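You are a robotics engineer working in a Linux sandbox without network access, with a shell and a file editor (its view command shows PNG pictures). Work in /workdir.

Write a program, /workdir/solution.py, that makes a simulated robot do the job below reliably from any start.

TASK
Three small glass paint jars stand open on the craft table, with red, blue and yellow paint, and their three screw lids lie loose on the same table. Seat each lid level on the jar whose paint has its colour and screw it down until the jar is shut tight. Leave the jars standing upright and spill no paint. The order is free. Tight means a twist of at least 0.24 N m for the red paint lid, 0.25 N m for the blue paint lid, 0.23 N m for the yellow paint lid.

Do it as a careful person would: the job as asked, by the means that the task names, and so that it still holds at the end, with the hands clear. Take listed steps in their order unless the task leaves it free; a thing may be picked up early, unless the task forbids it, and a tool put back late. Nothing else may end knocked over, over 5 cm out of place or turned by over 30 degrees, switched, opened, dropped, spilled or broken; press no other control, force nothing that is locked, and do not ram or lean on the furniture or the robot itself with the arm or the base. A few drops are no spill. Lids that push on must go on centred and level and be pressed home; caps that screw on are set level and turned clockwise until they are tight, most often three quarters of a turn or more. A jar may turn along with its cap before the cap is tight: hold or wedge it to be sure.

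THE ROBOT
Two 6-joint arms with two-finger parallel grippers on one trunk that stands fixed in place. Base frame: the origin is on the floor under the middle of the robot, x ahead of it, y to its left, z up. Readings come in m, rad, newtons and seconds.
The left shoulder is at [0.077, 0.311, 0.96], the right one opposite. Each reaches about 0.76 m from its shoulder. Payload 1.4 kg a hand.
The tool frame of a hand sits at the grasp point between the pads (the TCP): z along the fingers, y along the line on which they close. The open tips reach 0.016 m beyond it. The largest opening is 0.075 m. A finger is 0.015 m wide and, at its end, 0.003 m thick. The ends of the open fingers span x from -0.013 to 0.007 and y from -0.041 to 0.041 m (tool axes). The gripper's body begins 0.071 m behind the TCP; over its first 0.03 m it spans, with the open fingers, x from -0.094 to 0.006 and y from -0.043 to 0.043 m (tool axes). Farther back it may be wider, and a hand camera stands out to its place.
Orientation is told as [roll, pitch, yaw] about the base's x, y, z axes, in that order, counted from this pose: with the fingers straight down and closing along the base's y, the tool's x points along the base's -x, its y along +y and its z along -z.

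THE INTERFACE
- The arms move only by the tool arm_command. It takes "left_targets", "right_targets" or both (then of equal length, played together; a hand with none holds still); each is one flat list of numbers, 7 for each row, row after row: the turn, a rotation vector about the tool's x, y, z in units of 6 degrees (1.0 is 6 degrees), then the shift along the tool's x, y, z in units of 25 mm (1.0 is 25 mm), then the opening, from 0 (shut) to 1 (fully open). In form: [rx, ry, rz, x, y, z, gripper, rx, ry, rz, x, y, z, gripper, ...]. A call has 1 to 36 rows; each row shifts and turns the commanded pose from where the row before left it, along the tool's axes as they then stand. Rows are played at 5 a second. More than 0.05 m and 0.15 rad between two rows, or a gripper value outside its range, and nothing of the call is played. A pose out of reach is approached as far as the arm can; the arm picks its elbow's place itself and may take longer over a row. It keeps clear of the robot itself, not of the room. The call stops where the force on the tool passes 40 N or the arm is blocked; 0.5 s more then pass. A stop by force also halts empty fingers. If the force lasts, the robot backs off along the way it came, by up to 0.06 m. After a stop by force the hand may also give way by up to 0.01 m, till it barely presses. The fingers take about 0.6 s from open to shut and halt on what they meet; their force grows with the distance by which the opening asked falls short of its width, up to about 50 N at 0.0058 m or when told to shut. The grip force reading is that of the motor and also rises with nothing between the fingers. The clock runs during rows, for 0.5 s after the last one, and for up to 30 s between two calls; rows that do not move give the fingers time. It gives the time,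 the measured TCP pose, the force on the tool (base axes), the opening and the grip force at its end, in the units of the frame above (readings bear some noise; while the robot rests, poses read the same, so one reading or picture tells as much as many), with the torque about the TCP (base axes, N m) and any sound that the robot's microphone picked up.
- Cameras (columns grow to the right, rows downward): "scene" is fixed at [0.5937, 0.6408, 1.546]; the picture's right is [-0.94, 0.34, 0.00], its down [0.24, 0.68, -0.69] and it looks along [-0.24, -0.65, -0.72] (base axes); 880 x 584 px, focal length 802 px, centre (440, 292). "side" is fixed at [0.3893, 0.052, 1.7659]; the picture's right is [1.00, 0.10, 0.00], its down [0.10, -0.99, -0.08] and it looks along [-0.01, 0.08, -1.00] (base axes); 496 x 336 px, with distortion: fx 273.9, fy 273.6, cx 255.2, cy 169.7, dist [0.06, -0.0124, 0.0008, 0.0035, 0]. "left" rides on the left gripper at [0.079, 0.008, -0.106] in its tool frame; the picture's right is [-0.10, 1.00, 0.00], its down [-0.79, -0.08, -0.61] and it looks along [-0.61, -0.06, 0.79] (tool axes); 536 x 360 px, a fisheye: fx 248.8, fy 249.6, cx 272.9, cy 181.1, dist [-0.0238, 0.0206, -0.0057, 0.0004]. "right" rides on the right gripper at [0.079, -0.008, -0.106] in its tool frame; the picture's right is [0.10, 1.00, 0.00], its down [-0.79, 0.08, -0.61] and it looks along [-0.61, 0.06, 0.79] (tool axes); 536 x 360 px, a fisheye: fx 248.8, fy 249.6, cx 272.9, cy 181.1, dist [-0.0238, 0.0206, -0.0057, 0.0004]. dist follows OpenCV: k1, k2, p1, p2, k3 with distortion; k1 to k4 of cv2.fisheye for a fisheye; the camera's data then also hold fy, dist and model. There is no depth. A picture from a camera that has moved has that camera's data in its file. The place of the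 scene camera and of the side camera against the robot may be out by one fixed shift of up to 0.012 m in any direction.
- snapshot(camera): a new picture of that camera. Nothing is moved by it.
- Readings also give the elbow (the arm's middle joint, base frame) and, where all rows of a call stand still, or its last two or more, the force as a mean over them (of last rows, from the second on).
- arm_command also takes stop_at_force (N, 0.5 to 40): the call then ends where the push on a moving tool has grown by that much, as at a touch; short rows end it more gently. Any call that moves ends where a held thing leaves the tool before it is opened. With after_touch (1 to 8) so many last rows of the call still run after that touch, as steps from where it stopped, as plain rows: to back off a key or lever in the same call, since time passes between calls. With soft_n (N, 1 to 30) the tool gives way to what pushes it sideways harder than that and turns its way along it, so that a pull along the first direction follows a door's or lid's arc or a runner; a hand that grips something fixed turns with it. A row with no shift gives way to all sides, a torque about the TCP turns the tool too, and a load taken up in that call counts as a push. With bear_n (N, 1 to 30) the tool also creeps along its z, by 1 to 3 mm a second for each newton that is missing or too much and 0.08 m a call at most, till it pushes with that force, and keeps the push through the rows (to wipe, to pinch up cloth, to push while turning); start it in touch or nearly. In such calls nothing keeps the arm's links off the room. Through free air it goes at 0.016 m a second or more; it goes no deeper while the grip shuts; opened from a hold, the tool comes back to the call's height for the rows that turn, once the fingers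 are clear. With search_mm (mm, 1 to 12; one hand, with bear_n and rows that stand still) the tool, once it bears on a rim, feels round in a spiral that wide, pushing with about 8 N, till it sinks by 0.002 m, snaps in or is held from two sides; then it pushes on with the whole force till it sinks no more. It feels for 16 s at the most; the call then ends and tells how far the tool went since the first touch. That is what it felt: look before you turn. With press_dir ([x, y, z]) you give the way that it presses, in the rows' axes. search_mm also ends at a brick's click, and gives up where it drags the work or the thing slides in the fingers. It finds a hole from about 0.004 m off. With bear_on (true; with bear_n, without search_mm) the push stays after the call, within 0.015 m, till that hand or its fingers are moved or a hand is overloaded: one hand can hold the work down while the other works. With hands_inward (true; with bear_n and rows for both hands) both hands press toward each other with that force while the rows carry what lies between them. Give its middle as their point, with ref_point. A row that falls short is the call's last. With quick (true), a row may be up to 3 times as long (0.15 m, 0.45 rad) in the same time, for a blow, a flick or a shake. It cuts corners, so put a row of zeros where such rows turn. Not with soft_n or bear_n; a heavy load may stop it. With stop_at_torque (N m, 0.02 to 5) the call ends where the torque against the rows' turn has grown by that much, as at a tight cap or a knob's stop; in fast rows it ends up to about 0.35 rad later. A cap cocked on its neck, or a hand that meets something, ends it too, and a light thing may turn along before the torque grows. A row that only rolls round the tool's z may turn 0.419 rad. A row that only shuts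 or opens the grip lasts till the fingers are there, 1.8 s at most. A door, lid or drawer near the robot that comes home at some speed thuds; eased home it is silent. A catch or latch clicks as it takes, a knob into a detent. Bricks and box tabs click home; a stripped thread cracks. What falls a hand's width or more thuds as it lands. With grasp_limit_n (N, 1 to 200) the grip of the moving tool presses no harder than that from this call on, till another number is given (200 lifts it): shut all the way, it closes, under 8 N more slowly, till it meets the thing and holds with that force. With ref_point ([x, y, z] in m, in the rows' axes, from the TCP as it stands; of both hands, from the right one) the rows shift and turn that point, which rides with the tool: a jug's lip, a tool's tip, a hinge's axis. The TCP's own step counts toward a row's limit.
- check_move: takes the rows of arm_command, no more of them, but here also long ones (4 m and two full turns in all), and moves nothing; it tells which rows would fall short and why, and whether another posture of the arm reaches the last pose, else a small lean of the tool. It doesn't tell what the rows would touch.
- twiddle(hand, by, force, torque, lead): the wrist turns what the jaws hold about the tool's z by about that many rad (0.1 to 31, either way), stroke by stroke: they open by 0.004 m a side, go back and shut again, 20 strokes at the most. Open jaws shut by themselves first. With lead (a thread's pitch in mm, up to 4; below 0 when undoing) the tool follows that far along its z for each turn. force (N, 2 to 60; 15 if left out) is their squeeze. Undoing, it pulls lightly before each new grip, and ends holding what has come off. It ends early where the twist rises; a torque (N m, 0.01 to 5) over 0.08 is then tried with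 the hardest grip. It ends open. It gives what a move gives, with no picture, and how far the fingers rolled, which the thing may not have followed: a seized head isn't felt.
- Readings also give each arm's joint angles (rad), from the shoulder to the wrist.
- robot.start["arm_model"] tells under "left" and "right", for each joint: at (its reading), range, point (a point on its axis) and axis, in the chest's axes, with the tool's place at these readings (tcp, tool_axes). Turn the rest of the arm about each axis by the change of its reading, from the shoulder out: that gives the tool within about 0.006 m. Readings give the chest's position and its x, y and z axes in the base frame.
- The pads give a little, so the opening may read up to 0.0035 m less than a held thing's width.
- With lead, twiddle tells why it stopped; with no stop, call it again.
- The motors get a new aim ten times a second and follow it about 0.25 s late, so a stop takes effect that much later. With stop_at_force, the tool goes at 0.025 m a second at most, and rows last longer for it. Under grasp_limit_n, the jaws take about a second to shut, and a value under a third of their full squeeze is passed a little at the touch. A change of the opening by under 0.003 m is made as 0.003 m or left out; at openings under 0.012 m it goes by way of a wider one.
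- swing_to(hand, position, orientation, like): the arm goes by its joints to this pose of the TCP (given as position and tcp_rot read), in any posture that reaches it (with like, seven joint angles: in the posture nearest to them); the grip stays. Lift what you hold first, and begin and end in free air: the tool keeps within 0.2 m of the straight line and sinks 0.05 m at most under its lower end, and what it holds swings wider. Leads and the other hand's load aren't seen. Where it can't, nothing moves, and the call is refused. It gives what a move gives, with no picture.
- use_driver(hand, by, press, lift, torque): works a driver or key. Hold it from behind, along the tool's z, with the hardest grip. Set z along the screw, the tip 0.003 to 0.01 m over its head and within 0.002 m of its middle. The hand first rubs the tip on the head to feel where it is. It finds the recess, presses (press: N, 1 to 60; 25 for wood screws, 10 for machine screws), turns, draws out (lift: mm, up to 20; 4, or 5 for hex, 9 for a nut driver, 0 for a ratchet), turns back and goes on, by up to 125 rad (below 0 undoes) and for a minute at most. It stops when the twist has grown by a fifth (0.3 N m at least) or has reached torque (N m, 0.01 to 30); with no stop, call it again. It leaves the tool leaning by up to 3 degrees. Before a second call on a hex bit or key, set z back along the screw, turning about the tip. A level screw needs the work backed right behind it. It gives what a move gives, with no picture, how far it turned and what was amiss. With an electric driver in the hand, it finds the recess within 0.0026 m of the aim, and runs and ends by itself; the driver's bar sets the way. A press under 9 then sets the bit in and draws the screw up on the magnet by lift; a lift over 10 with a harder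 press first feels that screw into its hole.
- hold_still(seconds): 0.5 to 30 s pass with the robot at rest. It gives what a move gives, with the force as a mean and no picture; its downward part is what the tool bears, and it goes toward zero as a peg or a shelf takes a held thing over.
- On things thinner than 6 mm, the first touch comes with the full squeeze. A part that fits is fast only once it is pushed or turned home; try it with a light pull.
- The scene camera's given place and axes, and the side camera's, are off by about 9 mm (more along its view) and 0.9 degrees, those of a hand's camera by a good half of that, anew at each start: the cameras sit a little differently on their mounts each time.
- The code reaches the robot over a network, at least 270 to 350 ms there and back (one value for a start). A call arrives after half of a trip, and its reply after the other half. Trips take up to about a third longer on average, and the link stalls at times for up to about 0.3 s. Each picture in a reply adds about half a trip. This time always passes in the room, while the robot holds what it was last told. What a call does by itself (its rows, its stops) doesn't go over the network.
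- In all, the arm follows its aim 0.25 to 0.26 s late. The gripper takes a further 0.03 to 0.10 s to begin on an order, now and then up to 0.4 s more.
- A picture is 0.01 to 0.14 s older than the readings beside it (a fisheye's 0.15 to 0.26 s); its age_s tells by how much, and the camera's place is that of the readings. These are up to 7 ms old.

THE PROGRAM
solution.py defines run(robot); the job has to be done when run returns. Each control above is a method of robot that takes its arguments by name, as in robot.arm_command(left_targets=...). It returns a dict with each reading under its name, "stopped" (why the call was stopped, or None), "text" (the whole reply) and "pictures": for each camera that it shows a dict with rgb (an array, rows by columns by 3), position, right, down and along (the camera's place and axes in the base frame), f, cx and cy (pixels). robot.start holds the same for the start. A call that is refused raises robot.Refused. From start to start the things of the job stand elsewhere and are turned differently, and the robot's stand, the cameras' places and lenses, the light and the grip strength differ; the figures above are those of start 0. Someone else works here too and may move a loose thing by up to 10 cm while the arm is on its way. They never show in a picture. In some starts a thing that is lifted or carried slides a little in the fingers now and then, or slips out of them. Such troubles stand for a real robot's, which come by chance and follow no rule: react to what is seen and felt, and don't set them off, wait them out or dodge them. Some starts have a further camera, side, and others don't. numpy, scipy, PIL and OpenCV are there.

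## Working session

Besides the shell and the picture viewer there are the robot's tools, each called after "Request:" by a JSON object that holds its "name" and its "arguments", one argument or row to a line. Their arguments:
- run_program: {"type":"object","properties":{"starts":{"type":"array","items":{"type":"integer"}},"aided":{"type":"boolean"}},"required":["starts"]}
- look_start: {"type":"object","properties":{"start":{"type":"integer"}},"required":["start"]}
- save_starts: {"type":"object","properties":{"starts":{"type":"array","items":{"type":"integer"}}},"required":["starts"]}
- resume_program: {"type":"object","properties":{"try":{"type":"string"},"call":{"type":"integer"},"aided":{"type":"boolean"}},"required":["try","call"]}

Start 0 reads:
time_s: 0.0
left_position: [0.2655, 0.4624, 1.0039]
left_tcp_rot: [0.014, -0.002, 0.004]
left_force: [0.2, -0.3, -0.3]
left_torque: [0.01, 0.01, -0.02]
left_grip_width: 0.0749
left_grip_force: 0.0
left_joint angles: [-0.572, 0.093, 0.0, 1.634, 1.407, 1.581, -0.569]
left_elbow: [0.0968, 0.324, 1.223]
right_position: [0.2503, -0.105, 1.0163]
right_tcp_rot: [0.007, 0.003, 0.005]
right_force: [-0.2, -0.1, -0.8]
right_torque: [0.03, -0.01, -0.01]
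right_grip_width: 0.0749
right_grip_force: 0.0
right_joint angles: [0.691, 0.133, 0.0, 1.541, 1.466, 1.562, 0.686]
right_elbow: [0.1018, -0.2649, 1.222]
chest position: [-0.0001, -0.0001, 0.9601]
chest axes: [[1.0, -0.0002, 0.0], [0.0002, 1.0, 0.0], [0.0, 0.0, 1.0]]
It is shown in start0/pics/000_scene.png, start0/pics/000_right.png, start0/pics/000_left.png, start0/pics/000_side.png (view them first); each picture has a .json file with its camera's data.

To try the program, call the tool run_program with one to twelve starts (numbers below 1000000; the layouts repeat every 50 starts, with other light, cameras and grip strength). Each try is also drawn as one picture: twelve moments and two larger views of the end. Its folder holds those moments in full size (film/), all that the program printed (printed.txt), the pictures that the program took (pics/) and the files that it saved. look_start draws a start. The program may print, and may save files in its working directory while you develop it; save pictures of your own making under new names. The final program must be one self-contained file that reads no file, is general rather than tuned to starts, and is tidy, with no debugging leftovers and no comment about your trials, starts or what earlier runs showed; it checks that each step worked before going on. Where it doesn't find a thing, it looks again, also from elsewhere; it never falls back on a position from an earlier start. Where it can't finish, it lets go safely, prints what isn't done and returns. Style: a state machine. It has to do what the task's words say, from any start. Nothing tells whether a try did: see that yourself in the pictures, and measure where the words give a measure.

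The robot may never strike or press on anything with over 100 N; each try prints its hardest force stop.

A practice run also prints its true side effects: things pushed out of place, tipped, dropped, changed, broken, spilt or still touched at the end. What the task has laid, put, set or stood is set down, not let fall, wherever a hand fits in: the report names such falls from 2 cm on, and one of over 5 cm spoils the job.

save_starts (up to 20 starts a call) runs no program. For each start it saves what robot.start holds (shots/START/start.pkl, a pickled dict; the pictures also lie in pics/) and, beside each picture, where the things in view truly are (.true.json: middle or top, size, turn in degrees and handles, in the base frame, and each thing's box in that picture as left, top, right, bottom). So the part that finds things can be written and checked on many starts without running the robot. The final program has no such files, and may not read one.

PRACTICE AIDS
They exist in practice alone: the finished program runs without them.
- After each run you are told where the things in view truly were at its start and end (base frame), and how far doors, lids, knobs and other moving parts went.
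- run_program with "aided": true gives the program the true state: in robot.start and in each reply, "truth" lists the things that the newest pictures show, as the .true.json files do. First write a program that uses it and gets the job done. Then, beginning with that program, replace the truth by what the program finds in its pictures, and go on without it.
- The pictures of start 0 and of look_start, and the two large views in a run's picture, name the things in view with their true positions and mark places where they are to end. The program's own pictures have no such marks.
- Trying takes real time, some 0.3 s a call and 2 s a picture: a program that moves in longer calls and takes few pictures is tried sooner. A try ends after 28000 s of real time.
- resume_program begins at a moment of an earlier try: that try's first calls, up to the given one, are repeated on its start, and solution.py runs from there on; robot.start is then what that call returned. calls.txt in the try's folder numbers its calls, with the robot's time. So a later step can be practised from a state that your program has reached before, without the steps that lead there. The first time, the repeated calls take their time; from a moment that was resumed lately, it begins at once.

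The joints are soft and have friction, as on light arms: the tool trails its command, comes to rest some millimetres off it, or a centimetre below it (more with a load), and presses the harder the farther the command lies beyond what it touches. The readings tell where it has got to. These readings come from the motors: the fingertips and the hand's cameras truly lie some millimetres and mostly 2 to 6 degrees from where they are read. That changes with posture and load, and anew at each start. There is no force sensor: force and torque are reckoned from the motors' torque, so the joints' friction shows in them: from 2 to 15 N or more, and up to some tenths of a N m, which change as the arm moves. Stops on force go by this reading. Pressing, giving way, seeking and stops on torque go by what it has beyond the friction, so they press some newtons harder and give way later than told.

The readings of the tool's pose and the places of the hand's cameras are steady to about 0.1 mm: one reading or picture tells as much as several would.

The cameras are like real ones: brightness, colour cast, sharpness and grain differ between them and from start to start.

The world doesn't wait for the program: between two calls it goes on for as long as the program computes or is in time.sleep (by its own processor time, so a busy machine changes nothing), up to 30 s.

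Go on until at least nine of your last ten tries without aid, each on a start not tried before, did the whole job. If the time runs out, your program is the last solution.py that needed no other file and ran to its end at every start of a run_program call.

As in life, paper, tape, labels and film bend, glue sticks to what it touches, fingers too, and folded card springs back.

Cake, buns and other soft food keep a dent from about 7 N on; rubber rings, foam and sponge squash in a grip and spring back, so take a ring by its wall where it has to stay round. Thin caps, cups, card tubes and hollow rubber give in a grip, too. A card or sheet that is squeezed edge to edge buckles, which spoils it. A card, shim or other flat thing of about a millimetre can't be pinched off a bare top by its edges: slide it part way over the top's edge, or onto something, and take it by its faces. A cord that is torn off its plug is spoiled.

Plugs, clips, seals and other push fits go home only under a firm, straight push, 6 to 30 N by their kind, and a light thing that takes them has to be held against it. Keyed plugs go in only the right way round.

```bash
cd /workdir; ls -laR . | head -60; cat start0/pics/*.json; nproc; python3 -c "import cv2, scipy, numpy; print(cv2.__version__, scipy.__version__, numpy.__version__)"
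```

```text
.:
total 16
drwxr-xr-x  4 agent agent 4096 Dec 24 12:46 .
drwxr-xr-x 22 root  root  4096 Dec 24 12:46 ..
drwxr-xr-x  2 agent agent 4096 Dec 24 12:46 pics
drwxr-xr-x  3 agent agent 4096 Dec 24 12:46 start0

./pics:
total 8
drwxr-xr-x 2 agent agent 4096 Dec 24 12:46 .
drwxr-xr-x 4 agent agent 4096 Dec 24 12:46 ..

./start0:
total 12
drwxr-xr-x 3 agent agent 4096 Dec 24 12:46 .
drwxr-xr-x 4 agent agent 4096 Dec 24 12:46 ..
drwxr-xr-x 2 agent agent 4096 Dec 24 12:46 pics

./start0/pics:
total 1392
drwxr-xr-x 2 agent agent   4096 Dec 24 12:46 .
drwxr-xr-x 3 agent agent   4096 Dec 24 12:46 ..
-rw-r--r-- 1 agent agent    273 Jan  1  1970 000_left.json
-rw-r--r-- 1 agent agent 253343 Jan  1  1970 000_left.png
-rw-r--r-- 1 agent agent    275 Jan  1  1970 000_right.json
-rw-r--r-- 1 agent agent 261420 Jan  1  1970 000_right.png
-rw-r--r-- 1 agent agent    196 Jan  1  1970 000_scene.json
-rw-r--r-- 1 agent agent 662777 Jan  1  1970 000_scene.png
-rw-r--r-- 1 agent agent    271 Jan  1  1970 000_side.json
-rw-r--r-- 1 agent agent 219165 Jan  1  1970 000_side.png
{"position": [0.1855, 0.4688, 1.1101], "right": [0.0929, 0.9956, 0.0152], "down": [0.7858, -0.0827, 0.613], "along": [0.6115, -0.0451, -0.79], "f": 248.8, "cx": 272.9, "cy": 181.1, "fy": 249.6, "dist": [-0.0238, 0.0206, -0.0057, 0.0004], "model": "fisheye", "age_s": 0.254}{"position": [0.1715, -0.1141, 1.1228], "right": [-0.103, 0.9947, 0.0087], "down": [0.7888, 0.0764, 0.6098], "along": [0.6059, 0.0697, -0.7924], "f": 248.8, "cx": 272.9, "cy": 181.1, "fy": 249.6, "dist": [-0.0238, 0.0206, -0.0057, 0.0004], "model": "fisheye", "age_s": 0.171}{"position": [0.5937, 0.6408, 1.546], "right": [-0.9404, 0.3401, 0.0], "down": [0.2449, 0.6771, -0.6939], "along": [-0.236, -0.6526, -0.7201], "f": 802.3, "cx": 440.0, "cy":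 292.0, "age_s": 0.088}{"position": [0.3893, 0.052, 1.7659], "right": [0.9952, 0.0982, 0.0], "down": [0.0979, -0.992, -0.0793], "along": [-0.0078, 0.0789, -0.9969], "f": 273.9, "cx": 255.2, "cy": 169.7, "fy": 273.6, "dist": [0.06, -0.0124, 0.0008, 0.0035, 0], "model": "radial", "age_s": 0.048}2
4.12.0 1.16.1 2.3.5
```

View /workdir/start0/pics/000_scene.png

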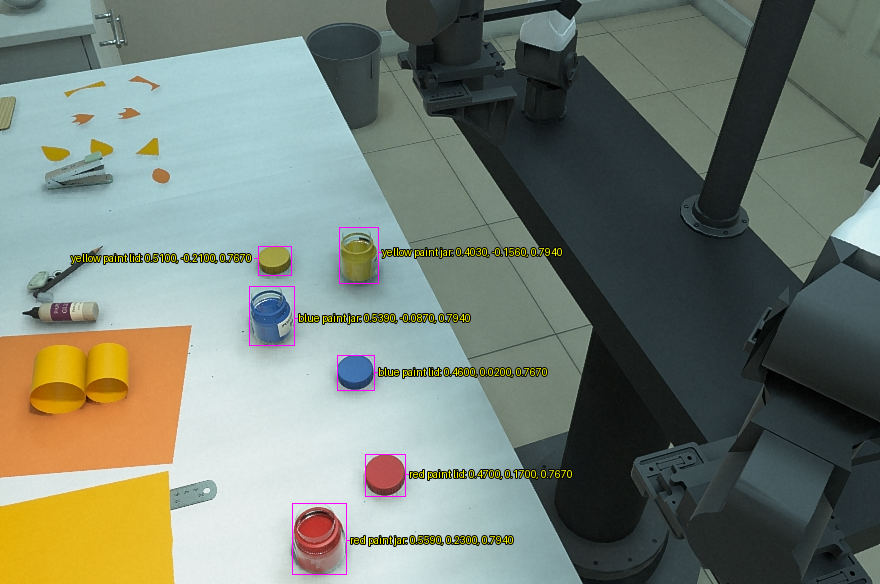

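View /workdir/start0/pics/000_right.png

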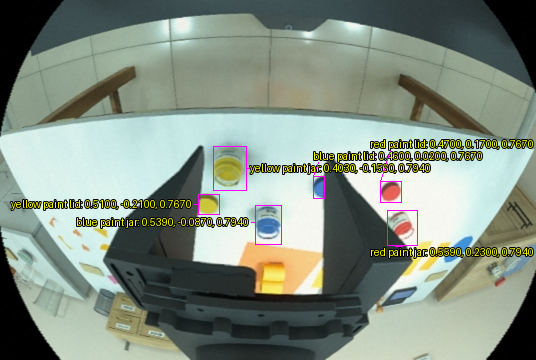

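View /workdir/start0/pics/000_left.png

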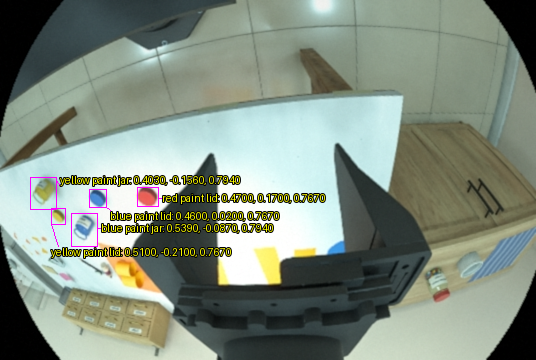

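View /workdir/start0/pics/000_side.png

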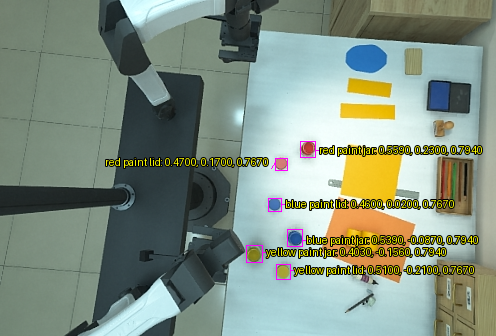

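Request:
{"name": "save_starts", "arguments": {
  "starts": [0,1,2,3,4,5,6,7,8,9,10,11,12,13,14,15,16,17,18,19]
}}

```text
shots/0: start.pkl, pics/000_scene.true.json, pics/000_right.true.json, pics/000_left.true.json, pics/000_side.true.json
shots/1: start.pkl, pics/000_scene.true.json, pics/000_right.true.json, pics/000_left.true.json, pics/000_side.true.json
shots/2: start.pkl, pics/000_scene.true.json, pics/000_right.true.json, pics/000_left.true.json, pics/000_side.true.json
shots/3: start.pkl, pics/000_scene.true.json, pics/000_right.true.json, pics/000_left.true.json, pics/000_side.true.json
shots/4: start.pkl, pics/000_scene.true.json, pics/000_right.true.json, pics/000_left.true.json, pics/000_side.true.json
shots/5: start.pkl, pics/000_scene.true.json, pics/000_right.true.json, pics/000_left.true.json, pics/000_side.true.json
shots/6: start.pkl, pics/000_scene.true.json, pics/000_right.true.json, pics/000_left.true.json, pics/000_side.true.json
shots/7: start.pkl, pics/000_scene.true.json, pics/000_right.true.json, pics/000_left.true.json, pics/000_side.true.json
shots/8: start.pkl, pics/000_scene.true.json, pics/000_right.true.json, pics/000_left.true.json, pics/000_side.true.json
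shots/9: start.pkl, pics/000_scene.true.json, pics/000_right.true.json, pics/000_left.true.json, pics/000_side.true.json
shots/10: start.pkl, pics/000_scene.true.json, pics/000_right.true.json, pics/000_left.true.json, pics/000_side.true.json
shots/11: start.pkl, pics/000_scene.true.json, pics/000_right.true.json, pics/000_left.true.json, pics/000_side.true.json
shots/12: start.pkl, pics/000_scene.true.json, pics/000_right.true.json, pics/000_left.true.json, pics/000_side.true.json
shots/13: start.pkl, pics/000_scene.true.json, pics/000_right.true.json, pics/000_left.true.json, pics/000_side.true.json
shots/14: start.pkl, pics/000_scene.true.json, pics/000_right.true.json, pics/000_left.true.json, pics/000_side.true.json
shots/15: start.pkl, pics/000_scene.true.json, pics/000_right.true.json, pics/000_left.true.json, pics/000_side.true.json
shots/16: start.pkl, pics/000_scene.true.json, pics/000_right.true.json, pics/000_left.true.json, pics/000_side.true.json
shots/17: start.pkl, pics/000_scene.true.json, pics/000_right.true.json, pics/000_left.true.json, pics/000_side.true.json
shots/18: start.pkl, pics/000_scene.true.json, pics/000_right.true.json, pics/000_left.true.json, pics/000_side.true.json
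shots/19: start.pkl, pics/000_scene.true.json, pics/000_right.true.json, pics/000_left.true.json, pics/000_side.true.json
```

```bash
cd /workdir; ls shots/0 shots/0/pics; cat shots/0/pics/000_scene.true.json; echo; python3 -c "
import pickle, numpy as np
d=pickle.load(open('shots/0/start.pkl','rb'))
for k,v in d.items():
    if k=='pictures':
        for c,p in v.items(): print(c,{a:(b if a!='rgb' else b.shape) for a,b in p.items()})
    else: print(k,':',v)
"
```

```text
shots/0:
pics
start.pkl

shots/0/pics:
000_left.json
000_left.png
000_left.true.json
000_right.json
000_right.png
000_right.true.json
000_scene.json
000_scene.png
000_scene.true.json
000_side.json
000_side.png
000_side.true.json
{"time_s": 0.0, "things": [{"name": "red paint jar", "centre": [0.559, 0.23, 0.794], "size": [0.052, 0.052, 0.068], "yaw": -33.0, "tilt": 0, "foot_top_z": [0.76, 0.828], "box": [292, 503, 346, 574]}, {"name": "blue paint jar", "centre": [0.539, -0.087, 0.794], "size": [0.052, 0.052, 0.068], "yaw": -106.0, "tilt": 0, "foot_top_z": [0.76, 0.828], "box": [249, 286, 294, 345]}, {"name": "yellow paint jar", "centre": [0.403, -0.156, 0.794], "size": [0.052, 0.052, 0.068], "yaw": -85.0, "tilt": 0, "foot_top_z": [0.76, 0.828], "box": [339, 227, 378, 283]}, {"name": "blue paint lid", "centre": [0.46, 0.02, 0.767], "size": [0.044, 0.044, 0.015], "yaw": -90.0, "tilt": 0, "foot_top_z": [0.76, 0.775], "box": [337, 355, 374, 390]}, {"name": "yellow paint lid", "centre": [0.51, -0.21, 0.767], "size": [0.044, 0.044, 0.015], "yaw": -90.0, "tilt": 0, "foot_top_z": [0.76, 0.775], "box": [258, 246, 291, 275]}, {"name": "red paint lid", "centre": [0.47, 0.17, 0.767], "size": [0.044, 0.044, 0.015], "yaw": -90.0, "tilt": 0, "foot_top_z": [0.76, 0.775], "box": [365, 454, 405, 496]}]}
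stopped : None
text : time_s: 0.0
left_position: [0.2655, 0.4624, 1.0039]
left_tcp_rot: [0.014, -0.002, 0.004]
left_force: [0.2, -0.3, -0.3]
left_torque: [0.01, 0.01, -0.02]
left_grip_width: 0.0749
left_grip_force: 0.0
left_joint angles: [-0.572, 0.093, 0.0, 1.634, 1.407, 1.581, -0.569]
left_elbow: [0.0968, 0.324, 1.223]
right_position: [0.2503, -0.105, 1.0163]
right_tcp_rot: [0.007, 0.003, 0.005]
right_force: [-0.2, -0.1, -0.8]
right_torque: [0.03, -0.01, -0.01]
right_grip_width: 0.0749
right_grip_force: 0.0
right_joint angles: [0.691, 0.133, 0.0, 1.541, 1.466, 1.562, 0.686]
right_elbow: [0.1018, -0.2649, 1.222]
chest position: [-0.0001, -0.0001, 0.9601]
chest axes: [[1.0, -0.0002, 0.0], [0.0002, 1.0, 0.0], [0.0, 0.0, 1.0]]
time_s : 0.0
left_position : [0.2655, 0.4624, 1.0039]
left_tcp_rot : [0.014, -0.002, 0.004]
left_force : [0.2, -0.3, -0.3]
left_torque : [0.01, 0.01, -0.02]
left_grip_width : 0.0749
left_grip_force : 0.0
left_joint angles : [-0.572, 0.093, 0.0, 1.634, 1.407, 1.581, -0.569]
left_elbow : [0.0968, 0.324, 1.223]
right_position : [0.2503, -0.105, 1.0163]
right_tcp_rot : [0.007, 0.003, 0.005]
right_force : [-0.2, -0.1, -0.8]
right_torque : [0.03, -0.01, -0.01]
right_grip_width : 0.0749
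right_grip_force : 0.0
right_joint angles : [0.691, 0.133, 0.0, 1.541, 1.466, 1.562, 0.686]
right_elbow : [0.1018, -0.2649, 1.222]
chest position : [-0.0001, -0.0001, 0.9601]
chest axes : [[1.0, -0.0002, 0.0], [0.0002, 1.0, 0.0], [0.0, 0.0, 1.0]]
scene {'position': array([0.5937, 0.6408, 1.546 ]), 'right': array([-0.9404,  0.3401,  0.    ]), 'down': array([ 0.2449,  0.6771, -0.6939]), 'along': array([-0.236 , -0.6526, -0.7201]), 'f': 802.3, 'cx': 440.0, 'cy': 292.0, 'age_s': 0.088, 'rgb': (584, 880, 3)}
right {'position': array([ 0.1715, -0.1141,  1.1228]), 'right': array([-0.103 ,  0.9947,  0.0087]), 'down': array([0.7888, 0.0764, 0.6098]), 'along': array([ 0.6059,  0.0697, -0.7924]), 'f': 248.8, 'cx': 272.9, 'cy': 181.1, 'fy': 249.6, 'dist': array([-0.0238,  0.0206, -0.0057,  0.0004]), 'model': 'fisheye', 'age_s': 0.171, 'rgb': (360, 536, 3)}
left {'position': array([0.1855, 0.4688, 1.1101]), 'right': array([0.0929, 0.9956, 0.0152]), 'down': array([ 0.7858, -0.0827,  0.613 ]), 'along': array([ 0.6115, -0.0451, -0.79  ]), 'f': 248.8, 'cx': 272.9, 'cy': 181.1, 'fy': 249.6, 'dist': array([-0.0238,  0.0206, -0.0057,  0.0004]), 'model': 'fisheye', 'age_s': 0.254, 'rgb': (360, 536, 3)}
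side {'position': array([0.3893, 0.052 , 1.7659]), 'right': array([0.9952, 0.0982, 0.    ]), 'down': array([ 0.0979, -0.992 , -0.0793]), 'along': array([-0.0078,  0.0789, -0.9969]), 'f': 273.9, 'cx': 255.2, 'cy': 169.7, 'fy': 273.6, 'dist': array([ 0.06  , -0.0124,  0.0008,  0.0035,  0.    ]), 'model': 'radial', 'age_s': 0.048, 'rgb': (336, 496, 3)}
arm_model : {'left': {'at': [-0.57229, 0.09198, 0.0, 1.63415, 1.40604, 1.58162, -0.56828], 'range': [[-2.58309, 3.01942], [-1.53589, 2.05949], [0.0, 0.0], [0.03491, 3.05433], [-1.53589, 1.53589], [0.03491, 3.10669], [-2.05949, 2.05949]], 'point': [[0.06, 0.3, -0.0409], [0.0768, 0.3108, 0.0], [0.0768, 0.3108, 0.0], [0.0972, 0.3239, 0.2629], [0.3085, 0.46, 0.2843], [0.3423, 0.4818, 0.2106], [0.3092, 0.461, 0.175]], 'axis': [[0.0, 0.0, -1.0], [-0.5415, 0.8407, 0.0], [0.0, 0.0, 0.0], [-0.5415, 0.8407, 0.0], [-0.5415, 0.8407, 0.0], [0.8407, 0.5415, 0.0095], [-0.0022, -0.0142, 0.9999]], 'slides': [False, False, False, False, False, False, False], 'tcp': [0.2655, 0.4626, 0.0439], 'tool_axes': [[-1.0, -0.004, -0.0022], [-0.0041, 0.9999, 0.0142], [0.0022, 0.0142, -0.9999]]}, 'right': {'at': [0.69063, 0.13265, 0.0, 1.54095, 1.46643, 1.56242, 0.68609], 'range': [[-2.58309, 3.01942], [-1.53589, 2.05949], [0.0, 0.0], [0.03491, 3.05433], [-1.53589, 1.53589], [0.03491, 3.10669], [-2.05949, 2.05949]], 'point': [[0.06, -0.3, -0.0409], [0.0754, -0.2872, 0.0], [0.0754, -0.2872, 0.0], [0.1023, -0.265, 0.2617], [0.2949, -0.1058, 0.2962], [0.3255, -0.0806, 0.2223], [0.2949, -0.1055, 0.1869]], 'axis': [[0.0, 0.0, 1.0], [-0.6371, 0.7708, 0.0], [0.0, 0.0, 0.0], [-0.6371, 0.7708, 0.0], [-0.6371, 0.7708, 0.0], [-0.7708, -0.6371, -0.0017], [-0.004, 0.0076, -1.0]], 'slides': [False, False, False, False, False, False, False], 'tcp': [0.2503, -0.1047, 0.0561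], 'tool_axes': [[-1.0, -0.0047, 0.004], [-0.0047, 1.0, 0.0076], [-0.004, 0.0076, -1.0]]}}
```

Request:
{"name": "save_starts", "arguments": {
  "starts": [20,21,22,23,24,25,26,27,28,29,30,31,32,33,34,35,36,37,38,39]
}}

```text
shots/20: start.pkl, pics/000_scene.true.json, pics/000_right.true.json, pics/000_left.true.json, pics/000_side.true.json
shots/21: start.pkl, pics/000_scene.true.json, pics/000_right.true.json, pics/000_left.true.json, pics/000_side.true.json
shots/22: start.pkl, pics/000_scene.true.json, pics/000_right.true.json, pics/000_left.true.json, pics/000_side.true.json
shots/23: start.pkl, pics/000_scene.true.json, pics/000_right.true.json, pics/000_left.true.json, pics/000_side.true.json
shots/24: start.pkl, pics/000_scene.true.json, pics/000_right.true.json, pics/000_left.true.json, pics/000_side.true.json
shots/25: start.pkl, pics/000_scene.true.json, pics/000_right.true.json, pics/000_left.true.json, pics/000_side.true.json
shots/26: start.pkl, pics/000_scene.true.json, pics/000_right.true.json, pics/000_left.true.json, pics/000_side.true.json
shots/27: start.pkl, pics/000_scene.true.json, pics/000_right.true.json, pics/000_left.true.json, pics/000_side.true.json
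shots/28: start.pkl, pics/000_scene.true.json, pics/000_right.true.json, pics/000_left.true.json, pics/000_side.true.json
shots/29: start.pkl, pics/000_scene.true.json, pics/000_right.true.json, pics/000_left.true.json, pics/000_side.true.json
shots/30: start.pkl, pics/000_scene.true.json, pics/000_right.true.json, pics/000_left.true.json, pics/000_side.true.json
shots/31: start.pkl, pics/000_scene.true.json, pics/000_right.true.json, pics/000_left.true.json, pics/000_side.true.json
shots/32: start.pkl, pics/000_scene.true.json, pics/000_right.true.json, pics/000_left.true.json, pics/000_side.true.json
shots/33: start.pkl, pics/000_scene.true.json, pics/000_right.true.json, pics/000_left.true.json, pics/000_side.true.json
shots/34: start.pkl, pics/000_scene.true.json, pics/000_right.true.json, pics/000_left.true.json, pics/000_side.true.json
shots/35: start.pkl, pics/000_scene.true.json, pics/000_right.true.json, pics/000_left.true.json, pics/000_side.true.json
shots/36: start.pkl, pics/000_scene.true.json, pics/000_right.true.json, pics/000_left.true.json, pics/000_side.true.json
shots/37: start.pkl, pics/000_scene.true.json, pics/000_right.true.json, pics/000_left.true.json, pics/000_side.true.json
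shots/38: start.pkl, pics/000_scene.true.json, pics/000_right.true.json, pics/000_left.true.json, pics/000_side.true.json
shots/39: start.pkl, pics/000_scene.true.json, pics/000_right.true.json, pics/000_left.true.json, pics/000_side.true.json
```

```bash
cd /workdir; python3 -c "
import json,pickle,glob
for s in range(20):
    d=pickle.load(open(f'shots/{s}/start.pkl','rb'))
    th={}
    for f in glob.glob(f'shots/{s}/pics/*.true.json'):
        for t in json.load(open(f))['things']: th[t['name']]=t
    print(s, list(d['pictures']), d['left_position'], d['right_position'], d['chest position'], d['pictures']['scene']['position'], d['pictures']['scene']['rgb'].shape)
    for n in sorted(th): print('    ',n,th[n]['centre'],th[n]['size'],th[n]['yaw'],th[n]['tilt'],th[n]['foot_top_z'])
"
```

```text
0 ['scene', 'right', 'left', 'side'] [0.2655, 0.4624, 1.0039] [0.2503, -0.105, 1.0163] [-0.0001, -0.0001, 0.9601] [0.5937 0.6408 1.546 ] (584, 880, 3)
     blue paint jar [0.539, -0.087, 0.794] [0.052, 0.052, 0.068] -106.0 0 [0.76, 0.828]
     blue paint lid [0.46, 0.02, 0.767] [0.044, 0.044, 0.015] -90.0 0 [0.76, 0.775]
     red paint jar [0.559, 0.23, 0.794] [0.052, 0.052, 0.068] -33.0 0 [0.76, 0.828]
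     red paint lid [0.47, 0.17, 0.767] [0.044, 0.044, 0.015] -90.0 0 [0.76, 0.775]
     yellow paint jar [0.403, -0.156, 0.794] [0.052, 0.052, 0.068] -85.0 0 [0.76, 0.828]
     yellow paint lid [0.51, -0.21, 0.767] [0.044, 0.044, 0.015] -90.0 0 [0.76, 0.775]
1 ['scene', 'right', 'left', 'side'] [0.2894, 0.4248, 0.9822] [0.3298, -0.2158, 0.9843] [0.0002, -0.0001, 0.9601] [0.5486 0.6193 1.5276] (584, 880, 3)
     blue paint jar [0.469, -0.138, 0.794] [0.052, 0.052, 0.068] -14.0 0 [0.76, 0.828]
     blue paint lid [0.41, -0.03, 0.767] [0.044, 0.044, 0.015] -90.0 0 [0.76, 0.775]
     red paint jar [0.494, 0.091, 0.794] [0.052, 0.052, 0.068] -89.0 0 [0.76, 0.828]
     red paint lid [0.42, 0.12, 0.767] [0.044, 0.044, 0.015] -90.0 0 [0.76, 0.775]Traceback (most recent call last):
  File "<string>", line 9, in <module>
    for n in sorted(th): print('    ',n,th[n]['centre'],th[n]['size'],th[n]['yaw'],th[n]['tilt'],th[n]['foot_top_z'])
                                                        ~~~~~^^^^^^^^
KeyError: 'size'
```

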